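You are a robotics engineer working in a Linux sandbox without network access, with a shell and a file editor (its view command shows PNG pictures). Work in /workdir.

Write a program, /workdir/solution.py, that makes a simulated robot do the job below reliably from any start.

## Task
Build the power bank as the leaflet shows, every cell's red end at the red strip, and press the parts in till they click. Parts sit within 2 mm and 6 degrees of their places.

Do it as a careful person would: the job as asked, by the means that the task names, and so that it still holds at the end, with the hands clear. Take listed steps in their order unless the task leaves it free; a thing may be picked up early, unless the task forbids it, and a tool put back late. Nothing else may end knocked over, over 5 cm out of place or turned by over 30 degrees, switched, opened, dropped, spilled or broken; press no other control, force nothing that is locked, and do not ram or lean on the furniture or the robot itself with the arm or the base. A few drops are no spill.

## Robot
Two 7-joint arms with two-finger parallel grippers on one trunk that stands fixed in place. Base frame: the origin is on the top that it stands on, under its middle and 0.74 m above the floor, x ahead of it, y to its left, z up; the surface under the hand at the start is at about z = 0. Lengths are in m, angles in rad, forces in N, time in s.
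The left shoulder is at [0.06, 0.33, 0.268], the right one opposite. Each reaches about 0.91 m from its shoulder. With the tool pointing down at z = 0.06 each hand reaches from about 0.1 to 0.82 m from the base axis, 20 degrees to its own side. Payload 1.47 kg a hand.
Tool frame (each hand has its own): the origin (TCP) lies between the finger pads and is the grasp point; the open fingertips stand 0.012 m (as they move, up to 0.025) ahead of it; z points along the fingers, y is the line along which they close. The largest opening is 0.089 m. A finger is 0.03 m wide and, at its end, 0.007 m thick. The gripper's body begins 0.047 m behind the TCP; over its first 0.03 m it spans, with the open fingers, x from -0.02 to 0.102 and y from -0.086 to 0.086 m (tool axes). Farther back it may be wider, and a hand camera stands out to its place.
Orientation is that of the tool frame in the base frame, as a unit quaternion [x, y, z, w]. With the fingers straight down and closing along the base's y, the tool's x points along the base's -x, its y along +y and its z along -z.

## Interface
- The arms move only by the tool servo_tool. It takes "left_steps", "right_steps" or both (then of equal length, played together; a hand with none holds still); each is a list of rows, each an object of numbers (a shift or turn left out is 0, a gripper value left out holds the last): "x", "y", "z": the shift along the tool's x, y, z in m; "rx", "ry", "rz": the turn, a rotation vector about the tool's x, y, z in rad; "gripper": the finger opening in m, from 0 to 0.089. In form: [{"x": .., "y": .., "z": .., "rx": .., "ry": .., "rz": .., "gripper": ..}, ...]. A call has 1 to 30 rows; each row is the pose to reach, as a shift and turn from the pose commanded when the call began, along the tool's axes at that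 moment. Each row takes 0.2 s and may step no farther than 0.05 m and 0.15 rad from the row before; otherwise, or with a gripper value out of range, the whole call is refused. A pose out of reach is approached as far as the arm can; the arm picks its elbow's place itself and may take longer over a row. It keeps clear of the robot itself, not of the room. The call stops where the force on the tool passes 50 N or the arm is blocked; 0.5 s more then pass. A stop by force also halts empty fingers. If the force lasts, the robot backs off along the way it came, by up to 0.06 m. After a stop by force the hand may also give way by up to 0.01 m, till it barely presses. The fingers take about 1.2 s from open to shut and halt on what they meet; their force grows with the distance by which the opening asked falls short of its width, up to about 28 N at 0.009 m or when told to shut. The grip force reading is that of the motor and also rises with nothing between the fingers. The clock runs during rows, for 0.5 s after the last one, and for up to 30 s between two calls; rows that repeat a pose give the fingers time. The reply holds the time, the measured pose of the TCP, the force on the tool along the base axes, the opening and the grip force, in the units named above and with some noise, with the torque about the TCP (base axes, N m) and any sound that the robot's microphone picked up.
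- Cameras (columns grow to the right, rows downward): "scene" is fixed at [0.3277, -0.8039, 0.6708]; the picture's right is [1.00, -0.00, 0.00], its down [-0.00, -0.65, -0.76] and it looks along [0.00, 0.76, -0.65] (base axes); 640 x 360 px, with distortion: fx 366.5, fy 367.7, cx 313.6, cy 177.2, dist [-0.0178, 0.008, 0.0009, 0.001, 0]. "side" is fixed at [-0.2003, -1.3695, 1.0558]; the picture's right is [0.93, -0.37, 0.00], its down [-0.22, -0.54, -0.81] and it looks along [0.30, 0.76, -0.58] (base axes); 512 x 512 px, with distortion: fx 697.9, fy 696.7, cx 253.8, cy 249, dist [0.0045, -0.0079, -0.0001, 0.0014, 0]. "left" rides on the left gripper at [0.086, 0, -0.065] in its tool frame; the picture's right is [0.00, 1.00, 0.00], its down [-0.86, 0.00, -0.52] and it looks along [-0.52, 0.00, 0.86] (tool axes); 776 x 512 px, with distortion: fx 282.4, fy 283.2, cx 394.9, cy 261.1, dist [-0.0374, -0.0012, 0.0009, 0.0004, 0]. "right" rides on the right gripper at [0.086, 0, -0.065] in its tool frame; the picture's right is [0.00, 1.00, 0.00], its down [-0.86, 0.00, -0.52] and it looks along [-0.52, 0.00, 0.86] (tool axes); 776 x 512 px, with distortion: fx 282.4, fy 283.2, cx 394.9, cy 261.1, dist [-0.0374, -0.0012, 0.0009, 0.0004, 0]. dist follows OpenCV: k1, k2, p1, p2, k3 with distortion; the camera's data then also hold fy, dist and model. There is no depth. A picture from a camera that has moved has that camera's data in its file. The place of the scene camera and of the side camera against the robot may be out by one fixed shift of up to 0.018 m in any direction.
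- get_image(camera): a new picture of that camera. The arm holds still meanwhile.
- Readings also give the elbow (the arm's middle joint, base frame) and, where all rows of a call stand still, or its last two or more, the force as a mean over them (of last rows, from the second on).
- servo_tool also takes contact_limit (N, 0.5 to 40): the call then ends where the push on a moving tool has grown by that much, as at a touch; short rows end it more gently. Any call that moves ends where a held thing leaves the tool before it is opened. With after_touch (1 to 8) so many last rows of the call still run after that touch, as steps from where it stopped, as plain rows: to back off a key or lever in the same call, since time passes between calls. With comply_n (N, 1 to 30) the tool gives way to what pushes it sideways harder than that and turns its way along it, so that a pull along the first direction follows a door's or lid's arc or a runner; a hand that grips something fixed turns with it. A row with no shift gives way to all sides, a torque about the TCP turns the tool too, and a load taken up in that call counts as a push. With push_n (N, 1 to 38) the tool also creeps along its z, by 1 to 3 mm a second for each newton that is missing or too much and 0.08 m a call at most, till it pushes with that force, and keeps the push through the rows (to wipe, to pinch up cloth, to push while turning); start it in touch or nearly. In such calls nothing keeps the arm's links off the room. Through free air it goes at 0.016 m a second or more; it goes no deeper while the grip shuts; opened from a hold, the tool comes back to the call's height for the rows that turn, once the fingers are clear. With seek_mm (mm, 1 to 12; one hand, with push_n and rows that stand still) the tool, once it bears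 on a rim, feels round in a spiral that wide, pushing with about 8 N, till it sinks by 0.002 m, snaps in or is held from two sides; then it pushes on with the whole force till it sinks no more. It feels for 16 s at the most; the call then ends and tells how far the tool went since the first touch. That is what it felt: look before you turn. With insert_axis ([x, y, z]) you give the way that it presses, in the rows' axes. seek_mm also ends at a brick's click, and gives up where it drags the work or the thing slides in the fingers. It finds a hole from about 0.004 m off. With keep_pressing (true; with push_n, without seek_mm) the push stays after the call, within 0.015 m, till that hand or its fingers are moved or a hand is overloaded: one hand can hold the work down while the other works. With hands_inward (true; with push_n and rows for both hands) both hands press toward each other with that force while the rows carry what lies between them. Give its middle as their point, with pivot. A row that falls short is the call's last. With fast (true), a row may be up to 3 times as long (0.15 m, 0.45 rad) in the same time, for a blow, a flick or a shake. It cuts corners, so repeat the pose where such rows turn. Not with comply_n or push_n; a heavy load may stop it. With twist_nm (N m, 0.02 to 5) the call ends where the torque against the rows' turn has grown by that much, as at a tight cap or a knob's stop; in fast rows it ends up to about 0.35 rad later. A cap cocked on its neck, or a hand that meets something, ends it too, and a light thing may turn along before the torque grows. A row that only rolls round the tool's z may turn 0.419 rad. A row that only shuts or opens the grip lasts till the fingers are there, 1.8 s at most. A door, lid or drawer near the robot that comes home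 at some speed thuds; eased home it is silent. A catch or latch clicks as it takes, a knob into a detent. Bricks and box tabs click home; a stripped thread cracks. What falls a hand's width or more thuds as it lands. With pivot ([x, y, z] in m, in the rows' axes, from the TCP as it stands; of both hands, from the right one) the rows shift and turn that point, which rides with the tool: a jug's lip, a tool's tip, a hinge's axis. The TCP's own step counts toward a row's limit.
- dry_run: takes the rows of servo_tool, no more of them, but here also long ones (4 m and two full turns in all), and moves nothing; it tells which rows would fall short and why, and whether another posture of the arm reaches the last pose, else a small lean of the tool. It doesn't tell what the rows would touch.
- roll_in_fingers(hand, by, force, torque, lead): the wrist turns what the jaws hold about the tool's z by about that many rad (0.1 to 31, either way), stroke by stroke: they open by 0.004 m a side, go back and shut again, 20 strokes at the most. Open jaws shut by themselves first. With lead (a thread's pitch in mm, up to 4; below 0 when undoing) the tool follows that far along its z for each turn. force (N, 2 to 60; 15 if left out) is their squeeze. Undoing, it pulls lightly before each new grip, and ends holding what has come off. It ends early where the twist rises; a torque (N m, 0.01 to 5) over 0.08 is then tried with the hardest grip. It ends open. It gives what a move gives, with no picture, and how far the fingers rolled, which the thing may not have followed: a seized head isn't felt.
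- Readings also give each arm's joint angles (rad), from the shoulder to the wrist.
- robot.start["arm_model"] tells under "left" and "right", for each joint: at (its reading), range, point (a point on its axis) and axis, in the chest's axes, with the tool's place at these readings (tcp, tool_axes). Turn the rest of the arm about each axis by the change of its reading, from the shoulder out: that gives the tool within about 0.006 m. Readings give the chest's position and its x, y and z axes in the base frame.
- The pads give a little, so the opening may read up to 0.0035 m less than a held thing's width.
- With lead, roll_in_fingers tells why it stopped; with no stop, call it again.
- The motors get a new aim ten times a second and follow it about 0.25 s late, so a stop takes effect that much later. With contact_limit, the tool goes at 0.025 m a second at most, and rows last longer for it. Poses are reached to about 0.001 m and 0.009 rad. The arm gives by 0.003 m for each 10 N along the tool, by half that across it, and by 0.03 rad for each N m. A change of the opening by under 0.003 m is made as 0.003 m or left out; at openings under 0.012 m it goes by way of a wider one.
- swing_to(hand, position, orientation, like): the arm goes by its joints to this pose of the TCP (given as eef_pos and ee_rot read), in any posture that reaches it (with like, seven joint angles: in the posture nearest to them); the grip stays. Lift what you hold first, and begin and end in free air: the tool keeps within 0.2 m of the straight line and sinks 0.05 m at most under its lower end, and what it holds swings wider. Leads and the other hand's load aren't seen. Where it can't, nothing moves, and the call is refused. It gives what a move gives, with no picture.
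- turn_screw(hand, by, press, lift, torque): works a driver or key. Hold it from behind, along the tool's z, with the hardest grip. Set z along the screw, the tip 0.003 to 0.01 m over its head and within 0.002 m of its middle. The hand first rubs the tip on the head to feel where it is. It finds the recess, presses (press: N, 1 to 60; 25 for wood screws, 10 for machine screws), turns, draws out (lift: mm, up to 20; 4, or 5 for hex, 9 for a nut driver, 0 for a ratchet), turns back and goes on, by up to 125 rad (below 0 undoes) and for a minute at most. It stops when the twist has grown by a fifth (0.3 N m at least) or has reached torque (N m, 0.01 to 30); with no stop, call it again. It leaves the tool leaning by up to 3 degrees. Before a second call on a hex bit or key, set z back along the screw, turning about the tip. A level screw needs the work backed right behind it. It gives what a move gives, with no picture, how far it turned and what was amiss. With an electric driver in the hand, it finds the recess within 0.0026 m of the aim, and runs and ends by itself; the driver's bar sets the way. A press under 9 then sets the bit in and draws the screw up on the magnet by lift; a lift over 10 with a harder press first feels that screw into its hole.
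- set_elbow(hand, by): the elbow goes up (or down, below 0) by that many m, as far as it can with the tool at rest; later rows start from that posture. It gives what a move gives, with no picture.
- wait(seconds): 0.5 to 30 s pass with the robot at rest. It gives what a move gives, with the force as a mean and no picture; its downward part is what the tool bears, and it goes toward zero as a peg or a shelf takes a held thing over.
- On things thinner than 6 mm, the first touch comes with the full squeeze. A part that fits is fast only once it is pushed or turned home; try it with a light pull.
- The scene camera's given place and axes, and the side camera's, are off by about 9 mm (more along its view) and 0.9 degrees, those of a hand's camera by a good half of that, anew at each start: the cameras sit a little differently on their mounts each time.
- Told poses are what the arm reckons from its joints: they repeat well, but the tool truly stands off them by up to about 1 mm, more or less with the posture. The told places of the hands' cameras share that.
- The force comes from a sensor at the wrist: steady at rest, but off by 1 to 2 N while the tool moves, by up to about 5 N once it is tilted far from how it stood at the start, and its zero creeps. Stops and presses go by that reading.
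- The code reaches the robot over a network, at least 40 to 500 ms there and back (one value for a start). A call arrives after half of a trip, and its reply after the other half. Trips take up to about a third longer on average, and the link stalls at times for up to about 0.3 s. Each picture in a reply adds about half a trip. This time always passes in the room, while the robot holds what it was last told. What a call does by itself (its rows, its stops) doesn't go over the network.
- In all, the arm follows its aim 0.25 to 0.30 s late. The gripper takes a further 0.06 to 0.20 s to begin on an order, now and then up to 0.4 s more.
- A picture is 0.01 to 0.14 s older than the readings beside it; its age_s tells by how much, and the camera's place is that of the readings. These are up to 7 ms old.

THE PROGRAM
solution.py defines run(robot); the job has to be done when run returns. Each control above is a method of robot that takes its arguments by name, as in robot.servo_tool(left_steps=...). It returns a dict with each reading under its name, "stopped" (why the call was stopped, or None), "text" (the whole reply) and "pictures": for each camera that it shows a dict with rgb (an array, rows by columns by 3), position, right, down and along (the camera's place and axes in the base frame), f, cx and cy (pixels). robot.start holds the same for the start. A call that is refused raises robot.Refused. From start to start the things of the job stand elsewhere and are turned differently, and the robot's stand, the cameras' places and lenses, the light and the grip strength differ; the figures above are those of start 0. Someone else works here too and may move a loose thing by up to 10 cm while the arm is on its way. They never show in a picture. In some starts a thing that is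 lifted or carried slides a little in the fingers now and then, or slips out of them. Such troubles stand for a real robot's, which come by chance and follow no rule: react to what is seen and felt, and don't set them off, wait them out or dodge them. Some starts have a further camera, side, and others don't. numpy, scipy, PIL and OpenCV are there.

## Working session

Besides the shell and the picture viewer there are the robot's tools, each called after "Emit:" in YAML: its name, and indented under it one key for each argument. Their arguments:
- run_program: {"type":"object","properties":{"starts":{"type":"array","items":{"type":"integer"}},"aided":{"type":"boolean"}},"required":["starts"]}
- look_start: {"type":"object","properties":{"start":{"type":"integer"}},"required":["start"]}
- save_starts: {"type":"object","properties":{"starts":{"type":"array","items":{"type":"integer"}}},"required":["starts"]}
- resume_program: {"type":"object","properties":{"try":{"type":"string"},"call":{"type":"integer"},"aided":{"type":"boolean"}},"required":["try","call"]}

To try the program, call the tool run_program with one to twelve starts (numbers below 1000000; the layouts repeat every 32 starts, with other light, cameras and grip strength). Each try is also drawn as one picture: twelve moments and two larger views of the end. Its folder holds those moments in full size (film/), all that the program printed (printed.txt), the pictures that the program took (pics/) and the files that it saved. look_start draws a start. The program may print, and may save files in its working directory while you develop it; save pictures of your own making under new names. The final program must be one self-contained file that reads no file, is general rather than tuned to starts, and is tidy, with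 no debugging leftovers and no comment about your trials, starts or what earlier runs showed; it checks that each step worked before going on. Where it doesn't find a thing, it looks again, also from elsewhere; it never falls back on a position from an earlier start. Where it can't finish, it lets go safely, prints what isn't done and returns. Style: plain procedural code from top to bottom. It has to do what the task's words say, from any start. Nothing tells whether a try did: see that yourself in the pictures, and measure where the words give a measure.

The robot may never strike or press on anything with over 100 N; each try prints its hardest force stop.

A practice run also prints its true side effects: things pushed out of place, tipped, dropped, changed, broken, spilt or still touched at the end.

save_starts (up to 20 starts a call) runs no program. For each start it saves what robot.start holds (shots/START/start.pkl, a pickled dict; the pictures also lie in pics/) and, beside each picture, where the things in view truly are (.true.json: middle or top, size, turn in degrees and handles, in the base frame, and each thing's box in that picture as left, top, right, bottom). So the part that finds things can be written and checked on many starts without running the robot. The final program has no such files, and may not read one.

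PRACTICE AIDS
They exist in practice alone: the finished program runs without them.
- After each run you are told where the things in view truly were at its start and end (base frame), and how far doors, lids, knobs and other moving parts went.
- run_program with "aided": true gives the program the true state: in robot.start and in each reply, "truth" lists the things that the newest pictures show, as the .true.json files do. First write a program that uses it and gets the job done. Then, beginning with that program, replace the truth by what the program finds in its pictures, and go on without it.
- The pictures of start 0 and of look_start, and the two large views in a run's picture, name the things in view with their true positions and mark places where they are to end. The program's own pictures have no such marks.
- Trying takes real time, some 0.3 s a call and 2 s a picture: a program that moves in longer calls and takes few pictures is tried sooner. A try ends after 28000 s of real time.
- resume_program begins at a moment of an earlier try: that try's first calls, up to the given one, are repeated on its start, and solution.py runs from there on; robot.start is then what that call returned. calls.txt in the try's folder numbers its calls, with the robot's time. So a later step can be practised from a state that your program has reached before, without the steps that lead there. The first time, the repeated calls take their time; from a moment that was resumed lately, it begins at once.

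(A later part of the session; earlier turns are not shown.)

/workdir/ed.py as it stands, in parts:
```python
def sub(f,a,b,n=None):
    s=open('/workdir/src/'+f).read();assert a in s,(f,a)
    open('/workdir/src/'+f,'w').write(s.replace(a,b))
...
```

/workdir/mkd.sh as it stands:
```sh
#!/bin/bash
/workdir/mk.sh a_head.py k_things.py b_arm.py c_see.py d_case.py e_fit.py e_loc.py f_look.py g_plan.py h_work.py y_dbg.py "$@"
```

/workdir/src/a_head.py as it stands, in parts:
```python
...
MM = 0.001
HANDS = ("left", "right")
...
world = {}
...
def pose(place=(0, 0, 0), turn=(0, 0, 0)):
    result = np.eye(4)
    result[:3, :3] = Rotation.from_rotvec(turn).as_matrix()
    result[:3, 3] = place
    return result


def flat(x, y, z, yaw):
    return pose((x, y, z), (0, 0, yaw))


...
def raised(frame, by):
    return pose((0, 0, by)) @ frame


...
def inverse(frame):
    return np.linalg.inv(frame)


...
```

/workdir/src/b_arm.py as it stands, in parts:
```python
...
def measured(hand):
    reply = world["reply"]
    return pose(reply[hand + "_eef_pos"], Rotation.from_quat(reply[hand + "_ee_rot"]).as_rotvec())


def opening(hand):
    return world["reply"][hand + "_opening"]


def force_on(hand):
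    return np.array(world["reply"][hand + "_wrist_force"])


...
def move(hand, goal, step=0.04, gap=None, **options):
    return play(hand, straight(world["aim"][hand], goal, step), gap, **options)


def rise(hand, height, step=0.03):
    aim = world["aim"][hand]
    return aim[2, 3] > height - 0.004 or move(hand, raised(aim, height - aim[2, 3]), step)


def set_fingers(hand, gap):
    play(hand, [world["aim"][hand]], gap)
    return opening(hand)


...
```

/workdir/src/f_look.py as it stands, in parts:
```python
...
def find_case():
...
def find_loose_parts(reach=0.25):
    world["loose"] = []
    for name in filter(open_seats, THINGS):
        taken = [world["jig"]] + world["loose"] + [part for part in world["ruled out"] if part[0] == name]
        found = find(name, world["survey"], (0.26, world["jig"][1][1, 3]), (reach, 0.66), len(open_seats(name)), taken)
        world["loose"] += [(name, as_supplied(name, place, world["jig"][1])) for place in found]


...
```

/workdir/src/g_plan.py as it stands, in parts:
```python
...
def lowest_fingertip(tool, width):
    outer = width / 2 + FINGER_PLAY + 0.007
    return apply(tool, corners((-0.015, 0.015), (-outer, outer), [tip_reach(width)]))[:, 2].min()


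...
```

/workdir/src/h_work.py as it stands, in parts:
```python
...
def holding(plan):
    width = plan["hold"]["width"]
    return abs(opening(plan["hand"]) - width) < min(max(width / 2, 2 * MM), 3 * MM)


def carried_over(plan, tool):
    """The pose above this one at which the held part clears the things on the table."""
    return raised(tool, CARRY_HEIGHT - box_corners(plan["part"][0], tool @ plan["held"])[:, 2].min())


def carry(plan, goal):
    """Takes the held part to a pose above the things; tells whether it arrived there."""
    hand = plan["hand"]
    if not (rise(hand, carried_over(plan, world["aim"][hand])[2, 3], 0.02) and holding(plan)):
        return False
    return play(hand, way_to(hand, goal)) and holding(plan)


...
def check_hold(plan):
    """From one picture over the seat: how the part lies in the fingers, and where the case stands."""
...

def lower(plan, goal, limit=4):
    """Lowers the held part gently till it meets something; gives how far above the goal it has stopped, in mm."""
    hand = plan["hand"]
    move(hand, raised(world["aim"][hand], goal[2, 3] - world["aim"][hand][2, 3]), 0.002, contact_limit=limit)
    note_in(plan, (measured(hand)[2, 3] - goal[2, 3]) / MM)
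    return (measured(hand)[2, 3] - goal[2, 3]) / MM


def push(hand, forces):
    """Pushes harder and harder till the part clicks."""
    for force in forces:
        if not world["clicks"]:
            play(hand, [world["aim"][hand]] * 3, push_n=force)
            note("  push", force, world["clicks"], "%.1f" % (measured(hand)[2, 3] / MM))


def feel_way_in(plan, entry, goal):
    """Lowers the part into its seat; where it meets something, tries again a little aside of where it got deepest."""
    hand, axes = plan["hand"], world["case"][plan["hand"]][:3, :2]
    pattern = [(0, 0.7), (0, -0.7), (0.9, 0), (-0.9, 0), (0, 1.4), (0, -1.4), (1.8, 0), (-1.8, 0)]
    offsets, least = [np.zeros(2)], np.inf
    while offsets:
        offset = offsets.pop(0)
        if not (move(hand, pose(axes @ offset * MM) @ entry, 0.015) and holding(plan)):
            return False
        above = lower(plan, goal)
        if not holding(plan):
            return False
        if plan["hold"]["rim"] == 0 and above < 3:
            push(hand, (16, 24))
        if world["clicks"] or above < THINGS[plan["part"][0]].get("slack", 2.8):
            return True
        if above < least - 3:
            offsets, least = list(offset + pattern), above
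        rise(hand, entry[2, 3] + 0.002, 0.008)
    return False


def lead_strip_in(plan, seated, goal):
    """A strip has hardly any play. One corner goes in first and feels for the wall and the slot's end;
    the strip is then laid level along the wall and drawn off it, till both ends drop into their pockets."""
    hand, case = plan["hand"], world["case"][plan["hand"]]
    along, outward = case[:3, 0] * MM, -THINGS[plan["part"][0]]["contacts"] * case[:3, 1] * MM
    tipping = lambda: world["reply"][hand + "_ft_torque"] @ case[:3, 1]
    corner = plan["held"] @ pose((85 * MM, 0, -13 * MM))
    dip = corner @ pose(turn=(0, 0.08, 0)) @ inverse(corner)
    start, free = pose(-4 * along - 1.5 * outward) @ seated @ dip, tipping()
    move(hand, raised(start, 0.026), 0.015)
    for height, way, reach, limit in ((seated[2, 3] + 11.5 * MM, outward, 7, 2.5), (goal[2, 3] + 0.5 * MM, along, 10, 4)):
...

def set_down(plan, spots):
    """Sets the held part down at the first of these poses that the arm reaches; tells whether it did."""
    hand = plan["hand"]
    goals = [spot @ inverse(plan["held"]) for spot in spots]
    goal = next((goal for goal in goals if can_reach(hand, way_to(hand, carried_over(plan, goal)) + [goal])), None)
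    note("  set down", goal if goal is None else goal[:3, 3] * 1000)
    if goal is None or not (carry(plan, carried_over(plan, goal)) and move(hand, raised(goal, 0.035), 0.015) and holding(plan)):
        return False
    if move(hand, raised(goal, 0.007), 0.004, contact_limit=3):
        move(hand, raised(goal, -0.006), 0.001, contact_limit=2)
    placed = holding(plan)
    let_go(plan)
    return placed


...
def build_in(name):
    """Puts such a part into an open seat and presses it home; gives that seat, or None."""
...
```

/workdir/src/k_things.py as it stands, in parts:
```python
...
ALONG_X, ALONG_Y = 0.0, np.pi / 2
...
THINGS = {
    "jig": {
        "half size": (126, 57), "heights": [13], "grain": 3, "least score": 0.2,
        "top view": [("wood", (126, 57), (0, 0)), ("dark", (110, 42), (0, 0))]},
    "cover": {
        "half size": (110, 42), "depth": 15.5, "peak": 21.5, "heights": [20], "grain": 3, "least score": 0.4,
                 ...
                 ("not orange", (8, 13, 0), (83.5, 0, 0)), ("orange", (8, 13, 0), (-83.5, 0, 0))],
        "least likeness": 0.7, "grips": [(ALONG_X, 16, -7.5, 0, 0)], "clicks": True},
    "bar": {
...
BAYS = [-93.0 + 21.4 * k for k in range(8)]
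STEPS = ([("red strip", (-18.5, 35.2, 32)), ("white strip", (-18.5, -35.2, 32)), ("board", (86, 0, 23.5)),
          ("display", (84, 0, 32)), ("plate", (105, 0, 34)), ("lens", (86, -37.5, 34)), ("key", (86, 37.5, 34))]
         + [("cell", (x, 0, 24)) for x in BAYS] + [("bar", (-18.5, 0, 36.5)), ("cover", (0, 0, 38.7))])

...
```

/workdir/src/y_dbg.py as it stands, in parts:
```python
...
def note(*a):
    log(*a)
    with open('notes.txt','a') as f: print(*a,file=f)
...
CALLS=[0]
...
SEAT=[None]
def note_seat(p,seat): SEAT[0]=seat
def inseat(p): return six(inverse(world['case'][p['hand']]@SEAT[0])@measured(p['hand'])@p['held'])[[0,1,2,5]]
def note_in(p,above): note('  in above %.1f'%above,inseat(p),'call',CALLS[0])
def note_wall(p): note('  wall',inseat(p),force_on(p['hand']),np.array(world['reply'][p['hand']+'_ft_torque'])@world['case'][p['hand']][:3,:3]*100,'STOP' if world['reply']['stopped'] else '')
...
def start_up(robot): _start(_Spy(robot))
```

```bash
cd /workdir && cat show.py | head -40; ls runs/035_start24/pics | tail -12; grep -n -B22 -A3 "TRIAL 2 \[1.5 0.8 0.5\] k -1" runs/035_start18/notes.txt | cut -c1-130;  grep "case" runs/035_start18/notes.txt runs/035_start24/notes.txt | cut -c1-100
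```

```text
from off import *
# show.py run cols half k view[:x,y,z]...   crops round the fingertips (or round a case point)
d=glob.glob('runs/%s*'%sys.argv[1])[0];V=loadrun(d);cols,half,k=int(sys.argv[2]),int(sys.argv[3]),float(sys.argv[4]);ims=[];lab=[]
for a in sys.argv[5:]:
    n,_,w=a.partition(':');v=V[int(n)]
    P=v['tool']@pose((0,0,.03)) if not w else v['plan']['part'][1] if w=='p' else v['case'][v['hand']]@pose(np.array(eval(w))*MM)
    im,_=crop(v,P,half,k,255);im=np.clip((im/255.)**.7*235,0,255).astype(np.uint8);ims.append(im);lab.append(n+' '+v['tag'])
cv2.imwrite('v/m1.png',mont(ims,cols,1,lab))
111_left.json
111_left.png
133_left.json
133_left.png
164_left.json
164_left.png
198_left.json
198_left.png
232_left.json
232_left.png
264_left.json
264_left.png
79-TRIAL 2 [ 0.1 -0.5  0.2] k 1 t 6 3.9/0.02 -1.3/-0.00
80-  held [ 0.   0.2 -0.  -0.   0.   0. ] s1.00 op 4.1 true [-1.4  0.6  1. ] 0 tilt 1
81-  case 12 [ 0.  -0.7  0.  -0. ] view 31
82-  in above 3.4 [1.1 0.7 9.  0. ] call 189
83-  wall [1.1 0.6 9.  0.5] [-1.2  3.9  3.2] [-14. -15. -15.] 
84-  wall [0.7 0.7 4.3 0.4] [-0.7  3.5  2.5] [ -9.  -1. -23.] 
85-TRIAL 0 [1.5 0.8 0.5] k 2 t 9 3.4/-0.06 3.4/-0.14 -1.3/-0.00
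86-  in above 12.8 [ 3.   1.2 18.4  0.5] call 194
87-  wall [ 1.4  0.6 16.   0.5] [ 0.7 -0.9  3.7] [-7. 30.  2.] 
88-  wall [ 0.5  1.1 15.6  0.4] [1.2 0.5 4.2] [-5. 35. -4.] 
89-  wall [ 1.1  0.4 16.2  0.5] [0.3 0.4 2.7] [-6. 24.  2.] 
90-  wall [-0.   1.1 16.   0.4] [1.  1.5 3. ] [-6. 27.  0.] 
91-  wall [ 1.4  1.1 16.4  0.2] [0.9 0.2 3.4] [-4. 34. -4.] 
92-  wall [-0.   2.  14.5  0.5] [0.8 2.1 4.4] [-3. -9.  2.] 
93-TRIAL 1 [1.5 0.8 0.5] k -1 t 19 12.8/-0.18 10.4/0.20 10.0/0.25 10.6/0.14 10.4/0.17 10.8/0.24 8.9/-0.19
94-  in above 12.8 [ 2.   0.3 18.4  0.2] call 203
95-  wall [ 2.2  1.1 19.   0.4] [-0.2  2.6  2.3] [ -9. -14.  -5.] 
96-  wall [ 1.6  0.5 18.   0.4] [-0.2  2.1  3.2] [ -8. -22.  -5.] 
97-  wall [ 1.8  0.7 18.4  0.4] [0.3 0.9 0.8] [-7. -8.  0.] 
98-  wall [ 1.5  2.1 15.2  0.7] [1.1 2.  2.2] [ -1. -13.   7.] 
99-  wall [ 1.9  0.9 15.4  0.5] [0.8 0.8 0.6] [-4. -3.  4.] 
100-  wall [ 0.7  1.3 14.7  0.5] [1.4 1.4 2.8] [-4. 13.  0.] 
101:TRIAL 2 [1.5 0.8 0.5] k -1 t 19 12.8/-0.09 13.4/-0.19 12.4/-0.27 12.8/-0.13 9.6/-0.18 9.8/-0.08 9.1/0.08
102-  held [-0.1 -0.5  0.3  0.  -0.  -0. ] s1.00 op 4.1 true [-0.9 -0.8  0.7] 0 tilt 1
103-  case 2 [ 0.2  0.8 -0.   0.1] view 32
104-  in above 10.8 [ 0.9  0.3 16.6  0.4] call 215
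runs/035_start18/notes.txt:case right [19, 19, 18, 18, 11, 19, 18] [ 320.1 -120.2  -90.2]
runs/035_start18/notes.txt:case left [18, 18, 17, 10, 17, 17, 19] [ 320.5 -121.2  -90. ]
runs/035_start18/notes.txt:  case 15 [0.  0.2 0.1 0.1] view 22
runs/035_start18/notes.txt:  case 12 [ 0.2 -0.8  0.1 -0. ] view 25
runs/035_start18/notes.txt:  case 12 [-0.3 -0.2 -0.  -0. ] view 26
runs/035_start18/notes.txt:  case 12 [-0.2  0.2  0.   0. ] view 27
runs/035_start18/notes.txt:  case 12 [0.5 0.  0.  0.1] view 28
runs/035_start18/notes.txt:  case 12 [-0.  -0.3  0.1 -0. ] view 29
runs/035_start18/notes.txt:  case 12 [-0.6  0.6 -0.1 -0. ] view 30
runs/035_start18/notes.txt:  case 12 [ 0.  -0.7  0.  -0. ] view 31
runs/035_start18/notes.txt:  case 2 [ 0.2  0.8 -0.   0.1] view 32
runs/035_start18/notes.txt:  case 1 [ 0.3  0.5 -0.  -0. ] view 33
runs/035_start24/notes.txt:case right [20, 18, 17, 14, 18, 20, 18] [321.  278.9 -90.3]
runs/035_start24/notes.txt:case left [18, 18, 16, 15, 18, 18, 20] [319.2 280.6 -90.1]
runs/035_start24/notes.txt:  case 15 [0.2 0.1 0.4 0.1] view 22
runs/035_start24/notes.txt:  case 10 [-0.3  0.4  0.1 -0. ] view 25
runs/035_start24/notes.txt:  case 11 [ 0.5 -0.1  0.2  0. ] view 26
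runs/035_start24/notes.txt:  case 2 [-0.3  0.4  0.1 -0. ] view 27
runs/035_start24/notes.txt:  case 2 [-0.5  0.4  0.  -0. ] view 28
runs/035_start24/notes.txt:  case 2 [-0.3  0.3  0.1 -0. ] view 29
runs/035_start24/notes.txt:  case 2 [-0.5  0.3  0.1  0. ] view 30
```

```bash
cd /workdir && export OMP_NUM_THREADS=1 && python3 show.py 035_start24 2 190 2 26:0,0,15 28:0,0,15 && cp v/m1.png v/m2.png && python3 show.py 035_start18 2 190 2 31:0,0,15 33:0,0,15 && python3 -c "
import cv2,numpy as np
cv2.imwrite('v/m1.png',np.vstack([cv2.imread('v/m2.png'),cv2.imread('v/m1.png')]))"
```

```text
(no output)
```

View /workdir/v/m1.png

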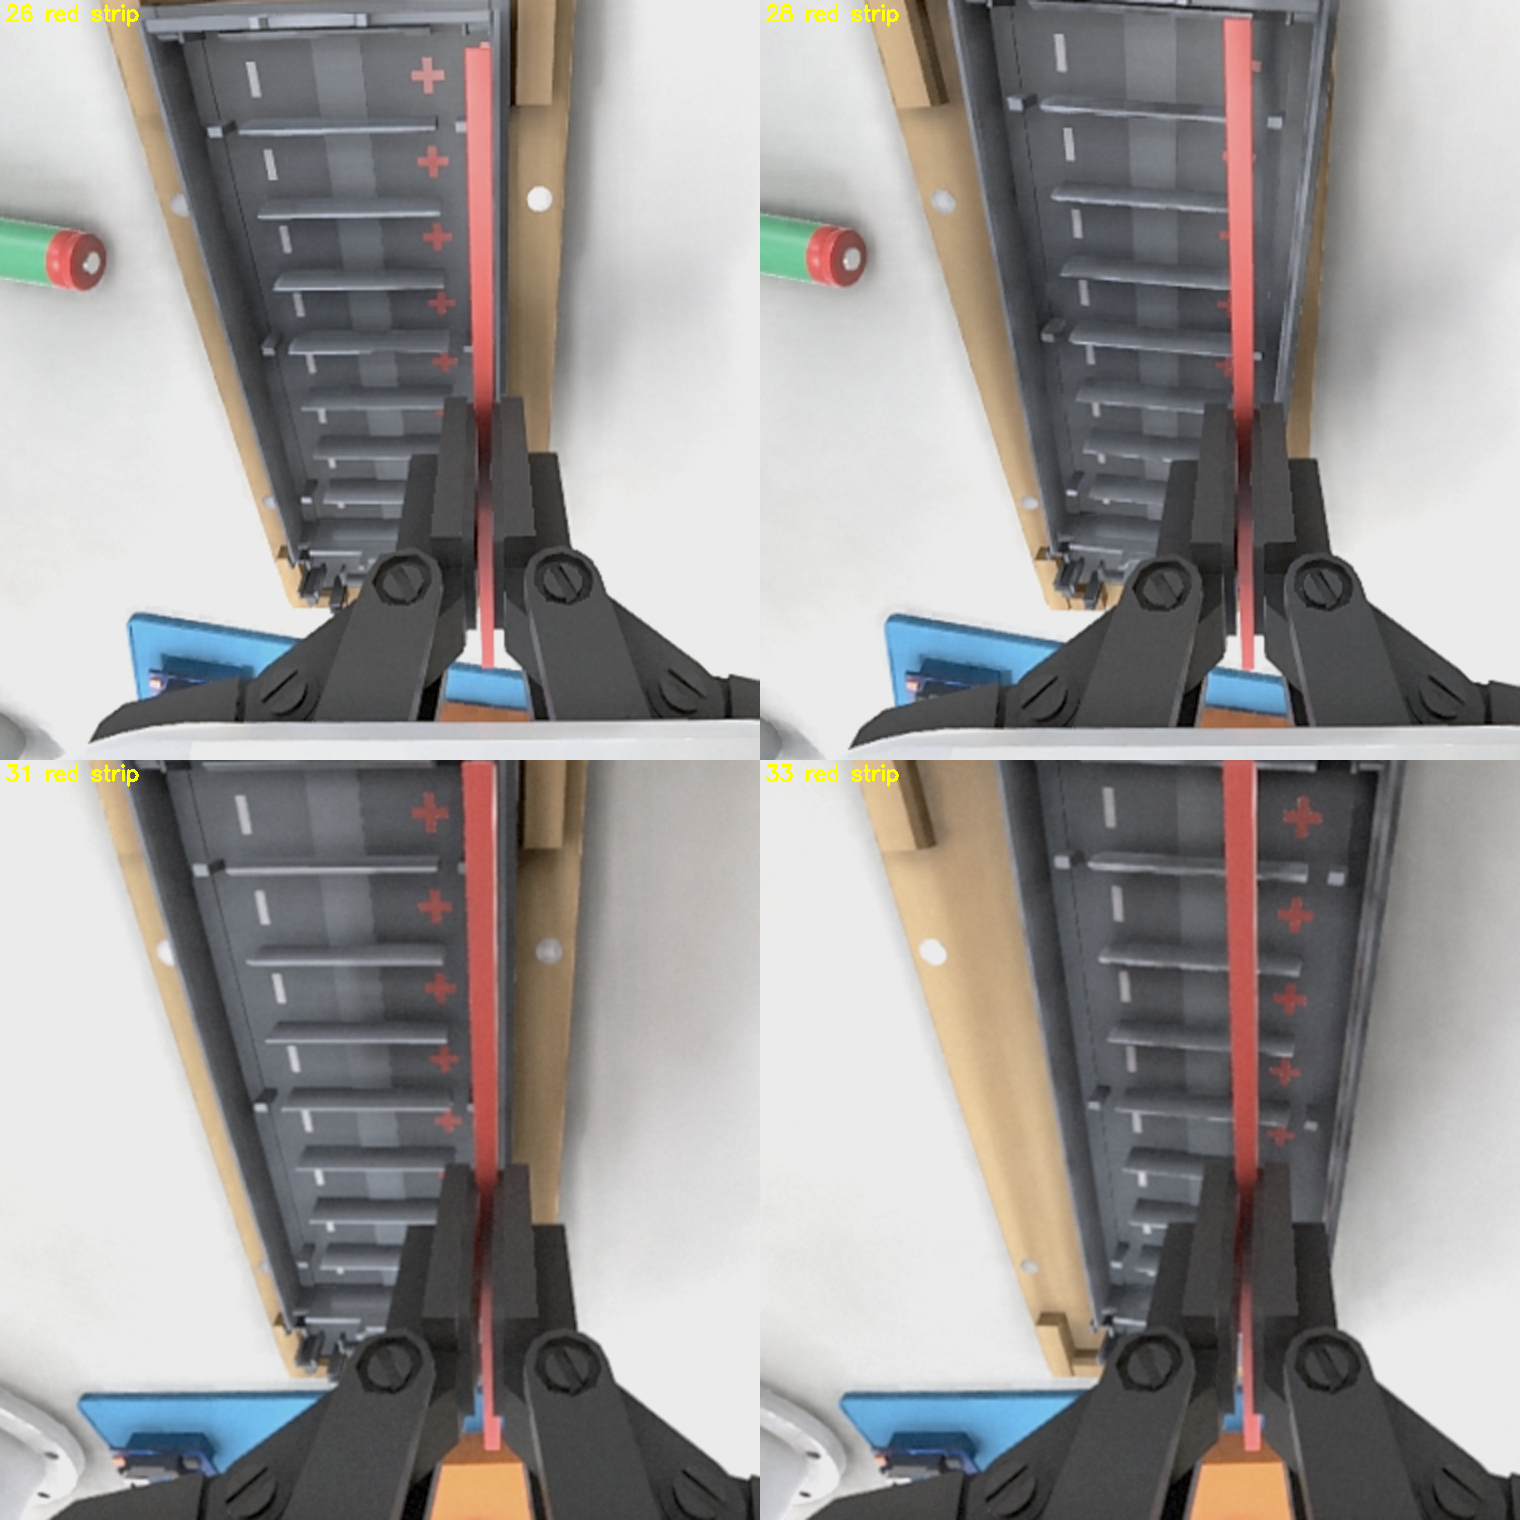

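```bash
cd /workdir && python3 - <<'EOF'
import glob,re,collections
S=collections.defaultdict(list)
for f in sorted(glob.glob('/workdir/runs/0[23]*/notes.txt')):
    if '/035' in f: continue
    name=None;cur=[]
    for l in open(f):
        m=re.match(r'plan (.*?) call',l)
        if m or l.startswith('  held'):
            if cur: S[name].append(cur)
            cur=[]
            if m: name=m[1]
        m=re.match(r'  in above (\S+)',l)
        if m: cur.append(float(m[1]))
    if cur: S[name].append(cur)
for k,v in S.items():
    if 'strip' in k: continue
    print(k,len(v),sorted(collections.Counter(len(a) for a in v).items()))
    print('   first',sorted(a[0] for a in v)[::max(1,len(v)//25)])
    print('   multi',[a for a in v if len(a)>1][:6])
EOF
```

```text
board 4 [(1, 3), (3, 1)]
   first [1.1, 1.3, 1.4, 3.4]
   multi [[3.4, 4.4, 1.5]]
display 4 [(1, 4)]
   first [0.2, 0.4, 0.8, 0.9]
   multi []
plate 3 [(1, 2), (3, 1)]
   first [0.1, 0.3, 8.1]
   multi [[8.1, 8.0, 0.2]]
lens 3 [(1, 2), (3, 1)]
   first [-0.3, 0.3, 7.6]
   multi [[7.6, 8.3, -0.0]]
key 3 [(1, 3)]
   first [-0.5, 0.1, 0.2]
   multi []
cell 24 [(1, 24)]
   first [-0.7, -0.6, -0.6, -0.5, -0.2, -0.2, -0.2, -0.2, -0.2, -0.1, -0.1, -0.1, 0.0, 0.0, 0.1, 0.2, 0.2, 0.2, 0.3, 0.3, 0.5, 0.5, 0.5, 0.6]
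   multi []
bar 3 [(1, 3)]
   first [-0.3, 0.2, 0.4]
   multi []
cover 4 [(1, 2), (3, 1), (9, 1)]
   first [0.2, 2.3, 5.0, 6.7]
   multi [[6.7, 6.5, 8.9, 6.1, 9.0, 10.2, 6.3, 6.2, 8.4], [5.0, 5.4, 2.1]]
```

```bash
cd /workdir && cat ed.py && cat > e2.py <<'EOF'
from ed import *
sub('k_things.py','''("red strip", (-18.5, 35.2, 32)), ("white strip", (-18.5, -35.2, 32))''','''("red strip", (-18.1, 35.1, 32)), ("white strip", (-18.1, -35.1, 32))''')
sub('k_things.py','''("bar", (-18.5, 0, 36.5))''','''("bar", (-18.1, 0, 36.5))''')
s=open('src/h_work.py').read()
a=s.index('def lower(plan');b=s.index('def set_down(')
s=s[:a]+'''def push(hand, forces):
    """Pushes harder and harder till the part clicks."""
    for force in forces:
        if not world["clicks"]:
            play(hand, [world["aim"][hand]] * 3, push_n=force)
            note("  push", force, world["clicks"], "%.1f" % (measured(hand)[2, 3] / MM))


def work_in(plan, goal):
    """Lowers the part gently; where it meets a rim, wiggles it under a light push. Tells whether it sank to the goal."""
    hand, axes = plan["hand"], world["case"][plan["hand"]][:3, :2]
    is_down = lambda: measured(hand)[2, 3] - goal[2, 3] < THINGS[plan["part"][0]].get("slack", 1.2) * MM
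    move(hand, goal, 0.002, contact_limit=3)
    note_in(plan, goal)
    for lengthwise in (1.5, -1.5, 2.5, -2.5, 3.5, -3.5):
        if is_down() or not holding(plan):
            break
        middle = raised(goal, world["aim"][hand][2, 3] - goal[2, 3])
        shifts = [(lengthwise * np.sin(phase), -2.8 * np.sin(4 * phase)) for phase in np.arange(1, 11) * np.pi / 10]
        play(hand, [pose(axes @ shift * MM) @ middle for shift in shifts], push_n=3.5)
        note_in(plan, goal)
    return is_down() and holding(plan)


def put_in(plan, seat):
    """Takes the held part to its seat, lowers it and lets go; tells whether it went in."""
    hand, name, hold = plan["hand"], plan["part"][0], plan["hold"]
    note_seat(plan, seat)
    for _ in range(3):
        if not (carry(plan, carried_over(plan, world["case"][hand] @ seat @ inverse(plan["held"]))) and check_hold(plan)):
            return False
        seated = world["case"][hand] @ seat @ pose(turn=(0, THINGS[name].get("dip", 0), 0)) @ inverse(plan["held"])
        goal = raised(seated, max(hold["rim"] * MM - lowest_fingertip(seated, hold["width"]), 0.5 * MM))
        entry = raised(seated, (40 + THINGS[name]["depth"]) * MM - seat[2, 3])
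        entry = raised(entry, max(goal[2, 3] + 4 * MM - entry[2, 3], 0))
        if move(hand, entry, 0.015) and holding(plan) and work_in(plan, goal):
            push(hand, (16, 24) if hold["rim"] == 0 else ())
            set_fingers(hand, hold["width"] + (0.007 if name in ("board", "display") else 0.01))
            rise(hand, entry[2, 3] + 0.012, 0.008)
            return True
        if not holding(plan):
            break
        rise(hand, entry[2, 3], 0.003)
    return False


'''+s[b:]
open('src/h_work.py','w').write(s)
sub('k_things.py','''"least likeness": 0.7, "grips": [(ALONG_X, 16, -7.5, 0, 0)], "clicks": True},''','''"least likeness": 0.7, "grips": [(ALONG_X, 16, -7.5, 0, 0)], "slack": 2.8, "clicks": True},''')
sub('y_dbg.py','''def note_in(p,above): note('  in above %.1f'%above,inseat(p),'call',CALLS[0])''','''TR=[]
def note_in(p,goal):
    above=(measured(p['hand'])[2,3]-goal[2,3])/MM;TR.append('%.1f'%above);note('  in above %.1f'%above,inseat(p),force_on(p['hand']),'call',CALLS[0])''')
EOF
python3 e2.py && cat > src/t_x.py <<'EOF'
class Cap(Exception): pass
_play=play
def play(*a,**k):
    if world['reply']['clock']>CAP[0]: raise Cap()
    return _play(*a,**k)
CAP=[1050];RNG=[None]
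_put=put_in
def put_in(plan,seat):
    hand,name,hold=plan['hand'],plan['part'][0],plan['hold'];SEAT[0]=seat
    if not (carry(plan, carried_over(plan, world["case"][hand] @ seat @ inverse(plan["held"]))) and check_hold(plan)): return False
    for n in range(5):
        e=RNG[0].uniform(-1,1,3)*((1.5,.9,.006) if name in('white strip','cover','bar') else (1.4,1.4,.015))
        seated=world['case'][hand]@seat@flat(e[0]*MM,e[1]*MM,0,e[2])@inverse(plan['held'])
        goal = raised(seated, max(hold["rim"] * MM - lowest_fingertip(seated, hold["width"]), 0.5 * MM))
        entry = raised(seated, (40 + THINGS[name]["depth"]) * MM - seat[2, 3])
        entry = raised(entry, max(goal[2, 3] + 4 * MM - entry[2, 3], 0))
        if not(move(hand,entry,.015) and holding(plan)): return False
        F0=force_on(hand);TR.clear();ok=work_in(plan,goal)
        note('TRIAL',name,'|',e*(1,1,57),'ok',ok,' '.join(TR),'clicks',world['clicks'])
        if not holding(plan): return False
        if world['clicks']:
            set_fingers(hand,hold['width']+.007);rise(hand,entry[2,3]+.012,.008);return True
        F=force_on(hand)-F0
        move(hand,pose((F[0]*.15*MM,F[1]*.15*MM,0))@world['aim'][hand])
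        rise(hand,entry[2,3],.004)
    return _put(plan,seat)
def run(robot):
    start_up(robot);find_case();find_loose_parts()
    RNG[0]=np.random.default_rng(int(abs(world['case']['left'][0,3])*1e7)%100000)
    try:
        for name in ('board','display','plate','lens','key','white strip','bar','cover'):
            seat=build_in(name)
            note('RESULT',name,seat is not None,'call',CALLS[0])
            if seat is not None: world['built'].append((name,seat))
            elif any(1.5*MM<opening(h)<.05 for h in HANDS) and False: break
    except Cap: note('CAP')
EOF
./mkd.sh t_x.py && python3 undef.py
```

```text
def sub(f,a,b,n=None):
    s=open('/workdir/src/'+f).read();assert a in s,(f,a)
    open('/workdir/src/'+f,'w').write(s.replace(a,b))
def between(f,a,b,new):
    s=open('/workdir/src/'+f).read();i=s.index(a);j=s.index(b,i) if b else len(s)
    open('/workdir/src/'+f,'w').write(s[:i]+new+s[j:])
1678 ../solution.py
unused ['run', 'note_wall']
unused local put_in {'n'}
```

Emit:
run_program:
  starts: [19,20,22,25,28,31,4,12]
  aided: true

```text
start 19: the program ran to its end; ended at 1053 s after 502 calls; force stops 1, the hardest at 51 N; side effects: pb ports is still touched; picture: runs/036_start19/film.png
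truly, at the start (base frame, m): red contact strip middle [0.45, 0.291, 0.013], turned -90.0 degrees; white contact strip middle [0.41, 0.29, 0.013], turned -90.0 degrees; orange port plate middle [0.194, -0.432, 0.014], turned -115.0 degrees; white torch lens middle [0.232, -0.334, 0.014], turned -115.0 degrees; purple key panel middle [0.21, -0.381, 0.014], turned -115.0 degrees; green round cell middle [0.174, 0.413, 0.009], turned 35.0 degrees; green round cell middle [0.292, 0.375, 0.014], turned 90.0 degrees; green round cell middle [0.292, 0.341, 0.014], turned -90.0 degrees; green round cell middle [0.336, 0.298, 0.013], turned 107.0 degrees; green round cell middle [0.165, 0.347, 0.009], turned 139.0 degrees; green round cell middle [0.098, 0.135, 0.009], turned 32.0 degrees; green round cell middle [0.347, 0.184, 0.013], turned -54.0 degrees; green round cell middle [0.199, 0.098, 0.009], turned -119.0 degrees; blue socket board middle [0.277, -0.239, 0.02], turned -115.0 degrees; charge display middle [0.253, -0.289, 0.014], turned -115.0 degrees; yellow cell bar middle [0.291, -0.356, 0.016], turned -115.0 degrees
truly, at the end (base frame, m): red contact strip middle [0.45, 0.291, 0.013], turned -90.0 degrees; white contact strip middle [0.41, 0.29, 0.013], turned -90.0 degrees; orange port plate middle [0.32, -0.125, 0.025], turned -90.0 degrees; white torch lens middle [0.232, -0.334, 0.014], turned -115.0 degrees; purple key panel middle [0.21, -0.381, 0.014], turned -115.0 degrees; green round cell middle [0.174, 0.413, 0.009], turned 35.0 degrees; green round cell middle [0.292, 0.375, 0.014], turned 90.0 degrees; green round cell middle [0.292, 0.341, 0.014], turned -90.0 degrees; green round cell middle [0.336, 0.298, 0.013], turned 107.0 degrees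; green round cell middle [0.165, 0.347, 0.009], turned 139.0 degrees; green round cell middle [0.098, 0.135, 0.009], turned 32.0 degrees; green round cell middle [0.347, 0.184, 0.013], turned -54.0 degrees; green round cell middle [0.199, 0.098, 0.009], turned -119.0 degrees; blue socket board middle [0.32, -0.106, 0.021], turned -90.0 degrees; charge display middle [0.32, -0.104, 0.028], turned -90.0 degrees; yellow cell bar middle [0.291, -0.356, 0.016], turned -115.0 degrees

start 20: the program ran to its end; ended at 1053 s after 616 calls; force stops 0; side effects: pb lid is still touched; picture: runs/036_start20/film.png
truly, at the start (base frame, m): red contact strip middle [0.461, 0.095, 0.013], turned -85.0 degrees; white contact strip middle [0.421, 0.091, 0.013], turned -85.0 degrees; orange port plate middle [0.284, -0.656, 0.014], turned -92.0 degrees; white torch lens middle [0.281, -0.55, 0.014], turned -92.0 degrees; purple key panel middle [0.279, -0.602, 0.014], turned -92.0 degrees; green round cell middle [0.293, 0.2, 0.014], turned -85.0 degrees; green round cell middle [0.296, 0.166, 0.014], turned 95.0 degrees; green round cell middle [0.142, 0.051, 0.009], turned 166.0 degrees; green round cell middle [0.19, 0.062, 0.009], turned -176.0 degrees; green round cell middle [0.305, 0.064, 0.014], turned 95.0 degrees; green round cell middle [0.066, -0.112, 0.009], turned -108.0 degrees; green round cell middle [0.165, -0.2, 0.009], turned 153.0 degrees; green round cell middle [0.09, -0.176, 0.009], turned -75.0 degrees; blue socket board middle [0.285, -0.445, 0.02], turned -92.0 degrees; charge display middle [0.283, -0.5, 0.014], turned -92.0 degrees; yellow cell bar middle [0.344, -0.548, 0.016], turned -92.0 degrees
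truly, at the end (base frame, m): red contact strip middle [0.461, 0.095, 0.013], turned -85.0 degrees; white contact strip middle [0.285, -0.202, 0.024], turned -90.0 degrees; orange port plate middle [0.32, -0.326, 0.025], turned -90.0 degrees; white torch lens middle [0.274, -0.548, 0.01], turned -88.0 degrees; purple key panel middle [0.358, -0.306, 0.025], turned -90.0 degrees; green round cell middle [0.293, 0.2, 0.014], turned -85.0 degrees; green round cell middle [0.296, 0.166, 0.014], turned 95.0 degrees; green round cell middle [0.142, 0.051, 0.009], turned 166.0 degrees; green round cell middle [0.19, 0.062, 0.009], turned -176.0 degrees; green round cell middle [0.305, 0.064, 0.014], turned 95.0 degrees; green round cell middle [0.066, -0.112, 0.009], turned -108.0 degrees; green round cell middle [0.165, -0.2, 0.009], turned 153.0 degrees; green round cell middle [0.09, -0.176, 0.009], turned -75.0 degrees; blue socket board middle [0.32, -0.306, 0.021], turned -90.0 degrees; charge display middle [0.32, -0.304, 0.028], turned -90.0 degrees; yellow cell bar middle [0.32, -0.201, 0.035], turned -90.0 degrees

start 22: the program ran to its end; ended at 1056 s after 560 calls; force stops 0; side effects: none; picture: runs/036_start22/film.png
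truly, at the start (base frame, m): red contact strip middle [0.448, 0.118, 0.013], turned -89.0 degrees; white contact strip middle [0.408, 0.117, 0.013], turned -89.0 degrees; orange port plate middle [0.153, -0.631, 0.014], turned -102.0 degrees; white torch lens middle [0.167, -0.527, 0.014], turned -102.0 degrees; purple key panel middle [0.157, -0.578, 0.014], turned -102.0 degrees; green round cell middle [0.319, 0.263, 0.012], turned 6.0 degrees; green round cell middle [0.177, 0.147, 0.009], turned 30.0 degrees; green round cell middle [0.289, 0.165, 0.014], turned -89.0 degrees; green round cell middle [0.132, 0.073, 0.009], turned -60.0 degrees; green round cell middle [0.291, 0.097, 0.014], turned 91.0 degrees; green round cell middle [0.291, 0.063, 0.014], turned -89.0 degrees; green round cell middle [0.176, -0.111, 0.009], turned 79.0 degrees; green round cell middle [0.3, -0.073, 0.009], turned 82.0 degrees; blue socket board middle [0.189, -0.424, 0.02], turned -102.0 degrees; charge display middle [0.178, -0.478, 0.014], turned -102.0 degrees; yellow cell bar middle [0.23, -0.535, 0.016], turned -102.0 degrees
truly, at the end (base frame, m): red contact strip middle [0.448, 0.118, 0.013], turned -89.0 degrees; white contact strip middle [0.408, 0.117, 0.013], turned -89.0 degrees; orange port plate middle [0.32, -0.325, 0.025], turned -90.0 degrees; white torch lens middle [0.424, -0.232, 0.01], turned -90.0 degrees; purple key panel middle [0.157, -0.578, 0.014], turned -102.0 degrees; green round cell middle [0.319, 0.263, 0.012], turned 6.0 degrees; green round cell middle [0.177, 0.147, 0.009], turned 30.0 degrees; green round cell middle [0.289, 0.165, 0.014], turned -89.0 degrees; green round cell middle [0.132, 0.073, 0.009], turned -60.0 degrees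; green round cell middle [0.291, 0.097, 0.014], turned 91.0 degrees; green round cell middle [0.291, 0.063, 0.014], turned -89.0 degrees; green round cell middle [0.176, -0.111, 0.009], turned 79.0 degrees; green round cell middle [0.3, -0.073, 0.009], turned 82.0 degrees; blue socket board middle [0.32, -0.306, 0.021], turned -90.0 degrees; charge display middle [0.32, -0.304, 0.028], turned -90.0 degrees; yellow cell bar middle [0.23, -0.535, 0.016], turned -102.0 degrees

start 25: the program ran to its end; ended at 937 s after 597 calls; force stops 0; side effects: none; picture: runs/036_start25/film.png
truly, at the start (base frame, m): red contact strip middle [0.364, 0.11, 0.013], turned -89.0 degrees; white contact strip middle [0.324, 0.109, 0.013], turned -89.0 degrees; orange port plate middle [0.27, -0.647, 0.014], turned -97.0 degrees; white torch lens middle [0.276, -0.542, 0.014], turned -97.0 degrees; purple key panel middle [0.27, -0.594, 0.014], turned -97.0 degrees; green round cell middle [0.12, 0.221, 0.011], turned -85.0 degrees; green round cell middle [0.205, 0.193, 0.014], turned 91.0 degrees; green round cell middle [0.088, 0.171, 0.009], turned -35.0 degrees; green round cell middle [0.206, 0.125, 0.014], turned -89.0 degrees; green round cell middle [0.123, 0.077, 0.011], turned -101.0 degrees; green round cell middle [0.206, 0.057, 0.014], turned -89.0 degrees; green round cell middle [0.217, -0.107, 0.009], turned -26.0 degrees; green round cell middle [0.259, -0.012, 0.013], turned -176.0 degrees; blue socket board middle [0.29, -0.438, 0.02], turned -97.0 degrees; charge display middle [0.283, -0.492, 0.014], turned -97.0 degrees; yellow cell bar middle [0.34, -0.545, 0.016], turned -97.0 degrees
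truly, at the end (base frame, m): red contact strip middle [0.364, 0.11, 0.013], turned -89.0 degrees; white contact strip middle [0.285, -0.202, 0.024], turned -90.0 degrees; orange port plate middle [0.32, -0.325, 0.025], turned -90.0 degrees; white torch lens middle [0.283, -0.306, 0.025], turned -90.0 degrees; purple key panel middle [0.358, -0.306, 0.025], turned -90.0 degrees; green round cell middle [0.12, 0.221, 0.011], turned -85.0 degrees; green round cell middle [0.205, 0.193, 0.014], turned 91.0 degrees; green round cell middle [0.088, 0.171, 0.009], turned -35.0 degrees; green round cell middle [0.206, 0.125, 0.014], turned -89.0 degrees; green round cell middle [0.123, 0.077, 0.011], turned -101.0 degrees; green round cell middle [0.206, 0.057, 0.014], turned -89.0 degrees; green round cell middle [0.217, -0.107, 0.009], turned -26.0 degrees; green round cell middle [0.259, -0.012, 0.013], turned -176.0 degrees; blue socket board middle [0.32, -0.306, 0.021], turned -90.0 degrees; charge display middle [0.32, -0.304, 0.028], turned -90.0 degrees; yellow cell bar middle [0.32, -0.201, 0.035], turned -90.0 degrees

start 28: the program ran to its end; ended at 997 s after 567 calls; force stops 0; side effects: none; picture: runs/036_start28/film.png
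truly, at the start (base frame, m): red contact strip middle [0.467, 0.082, 0.013], turned -98.0 degrees; white contact strip middle [0.428, 0.088, 0.013], turned -98.0 degrees; orange port plate middle [0.17, -0.605, 0.014], turned -109.0 degrees; white torch lens middle [0.198, -0.503, 0.014], turned -109.0 degrees; purple key panel middle [0.181, -0.552, 0.014], turned -109.0 degrees; green round cell middle [0.397, 0.171, 0.013], turned -8.0 degrees; green round cell middle [0.295, 0.219, 0.015], turned -59.0 degrees; green round cell middle [0.173, 0.129, 0.009], turned 18.0 degrees; green round cell middle [0.313, 0.121, 0.014], turned -98.0 degrees; green round cell middle [0.308, 0.087, 0.014], turned 82.0 degrees; green round cell middle [0.218, 0.055, 0.011], turned 92.0 degrees; green round cell middle [0.093, -0.145, 0.009], turned 4.0 degrees; green round cell middle [0.32, 0.002, 0.014], turned 93.0 degrees; blue socket board middle [0.232, -0.404, 0.02], turned -109.0 degrees; charge display middle [0.214, -0.456, 0.014], turned -109.0 degrees; yellow cell bar middle [0.259, -0.519, 0.016], turned -109.0 degrees
truly, at the end (base frame, m): red contact strip middle [0.467, 0.082, 0.013], turned -98.0 degrees; white contact strip middle [0.285, -0.202, 0.024], turned -90.0 degrees; orange port plate middle [0.32, -0.326, 0.025], turned -90.0 degrees; white torch lens middle [0.282, -0.306, 0.025], turned -90.0 degrees; purple key panel middle [0.358, -0.306, 0.025], turned -90.0 degrees; green round cell middle [0.397, 0.171, 0.013], turned -8.0 degrees; green round cell middle [0.295, 0.219, 0.015], turned -59.0 degrees; green round cell middle [0.173, 0.129, 0.009], turned 18.0 degrees; green round cell middle [0.313, 0.121, 0.014], turned -98.0 degrees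; green round cell middle [0.308, 0.087, 0.014], turned 82.0 degrees; green round cell middle [0.218, 0.055, 0.011], turned 92.0 degrees; green round cell middle [0.093, -0.145, 0.009], turned 4.0 degrees; green round cell middle [0.32, 0.002, 0.014], turned 93.0 degrees; blue socket board middle [0.32, -0.306, 0.021], turned -90.0 degrees; charge display middle [0.32, -0.304, 0.028], turned -90.0 degrees; yellow cell bar middle [0.32, -0.201, 0.035], turned -90.0 degrees

start 31: the program ran to its end; ended at 1054 s after 666 calls; force stops 0; side effects: none; picture: runs/036_start31/film.png
truly, at the start (base frame, m): red contact strip middle [0.486, 0.315, 0.013], turned -81.0 degrees; white contact strip middle [0.447, 0.309, 0.013], turned -81.0 degrees; orange port plate middle [0.279, -0.44, 0.014], turned -81.0 degrees; white torch lens middle [0.255, -0.338, 0.014], turned -81.0 degrees; purple key panel middle [0.264, -0.389, 0.014], turned -81.0 degrees; green round cell middle [0.379, 0.531, 0.009], turned -97.0 degrees; green round cell middle [0.317, 0.374, 0.014], turned 99.0 degrees; green round cell middle [0.321, 0.31, 0.016], turned 45.0 degrees; green round cell middle [0.175, 0.317, 0.009], turned 13.0 degrees; green round cell middle [0.136, 0.165, 0.009], turned -42.0 degrees; green round cell middle [0.338, 0.24, 0.014], turned -81.0 degrees; green round cell middle [0.344, 0.206, 0.014], turned 99.0 degrees; green round cell middle [0.423, 0.229, 0.013], turned -6.0 degrees; blue socket board middle [0.238, -0.234, 0.02], turned -81.0 degrees; charge display middle [0.247, -0.288, 0.014], turned -81.0 degrees; yellow cell bar middle [0.317, -0.323, 0.016], turned -81.0 degrees
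truly, at the end (base frame, m): red contact strip middle [0.487, 0.315, 0.013], turned -81.0 degrees; white contact strip middle [0.285, -0.002, 0.024], turned -90.0 degrees; orange port plate middle [0.32, -0.125, 0.025], turned -90.0 degrees; white torch lens middle [0.282, -0.106, 0.025], turned -90.0 degrees; purple key panel middle [0.358, -0.106, 0.025], turned -90.0 degrees; green round cell middle [0.379, 0.531, 0.009], turned -97.0 degrees; green round cell middle [0.317, 0.374, 0.014], turned 99.0 degrees; green round cell middle [0.323, 0.311, 0.016], turned 45.0 degrees; green round cell middle [0.175, 0.317, 0.009], turned 13.0 degrees; green round cell middle [0.136, 0.165, 0.009], turned -42.0 degrees; green round cell middle [0.339, 0.24, 0.014], turned -81.0 degrees; green round cell middle [0.344, 0.206, 0.014], turned 99.0 degrees; green round cell middle [0.422, 0.229, 0.013], turned -6.0 degrees; blue socket board middle [0.32, -0.106, 0.021], turned -90.0 degrees; charge display middle [0.32, -0.104, 0.028], turned -90.0 degrees; yellow cell bar middle [0.32, -0.001, 0.035], turned -90.0 degrees

start 4: the program ran to its end; ended at 1008 s after 641 calls; force stops 0; side effects: none; picture: runs/036_start4/film.png
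truly, at the start (base frame, m): red contact strip middle [0.448, 0.31, 0.013], turned -88.0 degrees; white contact strip middle [0.408, 0.309, 0.013], turned -88.0 degrees; orange port plate middle [0.288, -0.475, 0.014], turned -70.0 degrees; white torch lens middle [0.245, -0.378, 0.014], turned -70.0 degrees; purple key panel middle [0.263, -0.427, 0.014], turned -70.0 degrees; green round cell middle [0.237, 0.458, 0.009], turned -76.0 degrees; green round cell middle [0.287, 0.39, 0.014], turned 92.0 degrees; green round cell middle [0.199, 0.349, 0.011], turned 86.0 degrees; green round cell middle [0.344, 0.308, 0.013], turned 6.0 degrees; green round cell middle [0.117, 0.191, 0.009], turned 18.0 degrees; green round cell middle [0.281, 0.258, 0.016], turned 41.0 degrees; green round cell middle [0.186, 0.172, 0.009], turned -64.0 degrees; green round cell middle [0.146, 0.002, 0.009], turned -106.0 degrees; blue socket board middle [0.209, -0.28, 0.02], turned -70.0 degrees; charge display middle [0.228, -0.331, 0.014], turned -70.0 degrees; yellow cell bar middle [0.303, -0.352, 0.016], turned -70.0 degrees
truly, at the end (base frame, m): red contact strip middle [0.448, 0.31, 0.013], turned -88.0 degrees; white contact strip middle [0.285, -0.002, 0.024], turned -90.0 degrees; orange port plate middle [0.32, -0.125, 0.025], turned -90.0 degrees; white torch lens middle [0.282, -0.106, 0.025], turned -90.0 degrees; purple key panel middle [0.358, -0.106, 0.025], turned -90.0 degrees; green round cell middle [0.237, 0.458, 0.009], turned -76.0 degrees; green round cell middle [0.287, 0.39, 0.014], turned 92.0 degrees; green round cell middle [0.199, 0.349, 0.011], turned 86.0 degrees; green round cell middle [0.344, 0.308, 0.013], turned 6.0 degrees; green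 round cell middle [0.117, 0.191, 0.009], turned 18.0 degrees; green round cell middle [0.281, 0.258, 0.016], turned 41.0 degrees; green round cell middle [0.186, 0.172, 0.009], turned -64.0 degrees; green round cell middle [0.146, 0.002, 0.009], turned -106.0 degrees; blue socket board middle [0.32, -0.106, 0.021], turned -90.0 degrees; charge display middle [0.32, -0.104, 0.028], turned -90.0 degrees; yellow cell bar middle [0.32, -0.001, 0.035], turned -90.0 degrees

start 12: the program ran to its end; ended at 1050 s after 603 calls; force stops 0; side effects: pb bar is still touched; picture: runs/036_start12/film.png
truly, at the start (base frame, m): red contact strip middle [0.456, 0.264, 0.013], turned -96.0 degrees; white contact strip middle [0.416, 0.268, 0.013], turned -96.0 degrees; orange port plate middle [0.274, -0.467, 0.014], turned -90.0 degrees; white torch lens middle [0.267, -0.362, 0.014], turned -90.0 degrees; purple key panel middle [0.267, -0.414, 0.014], turned -90.0 degrees; green round cell middle [0.405, 0.477, 0.009], turned 30.0 degrees; green round cell middle [0.167, 0.424, 0.009], turned 143.0 degrees; green round cell middle [0.303, 0.33, 0.014], turned -96.0 degrees; green round cell middle [0.3, 0.296, 0.014], turned -96.0 degrees; green round cell middle [0.373, 0.219, 0.013], turned 173.0 degrees; green round cell middle [0.249, 0.258, 0.013], turned -112.0 degrees; green round cell middle [0.231, 0.118, 0.011], turned -164.0 degrees; green round cell middle [0.198, 0.19, 0.011], turned -82.0 degrees; blue socket board middle [0.267, -0.257, 0.02], turned -90.0 degrees; charge display middle [0.267, -0.312, 0.014], turned -90.0 degrees; yellow cell bar middle [0.33, -0.357, 0.016], turned -90.0 degrees
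truly, at the end (base frame, m): red contact strip middle [0.455, 0.264, 0.013], turned -95.0 degrees; white contact strip middle [0.285, -0.002, 0.024], turned -90.0 degrees; orange port plate middle [0.32, -0.126, 0.025], turned -90.0 degrees; white torch lens middle [0.282, -0.106, 0.025], turned -90.0 degrees; purple key panel middle [0.358, -0.106, 0.025], turned -90.0 degrees; green round cell middle [0.405, 0.477, 0.009], turned 30.0 degrees; green round cell middle [0.167, 0.424, 0.009], turned 143.0 degrees; green round cell middle [0.303, 0.33, 0.014], turned -95.0 degrees; green round cell middle [0.3, 0.296, 0.014], turned -95.0 degrees; green round cell middle [0.373, 0.22, 0.013], turned 173.0 degrees; green round cell middle [0.248, 0.258, 0.013], turned -113.0 degrees; green round cell middle [0.231, 0.118, 0.011], turned -164.0 degrees; green round cell middle [0.198, 0.19, 0.011], turned -82.0 degrees; blue socket board middle [0.32, -0.106, 0.021], turned -90.0 degrees; charge display middle [0.32, -0.104, 0.028], turned -90.0 degrees; yellow cell bar middle [0.32, -0.002, 0.044], turned -90.0 degrees
```

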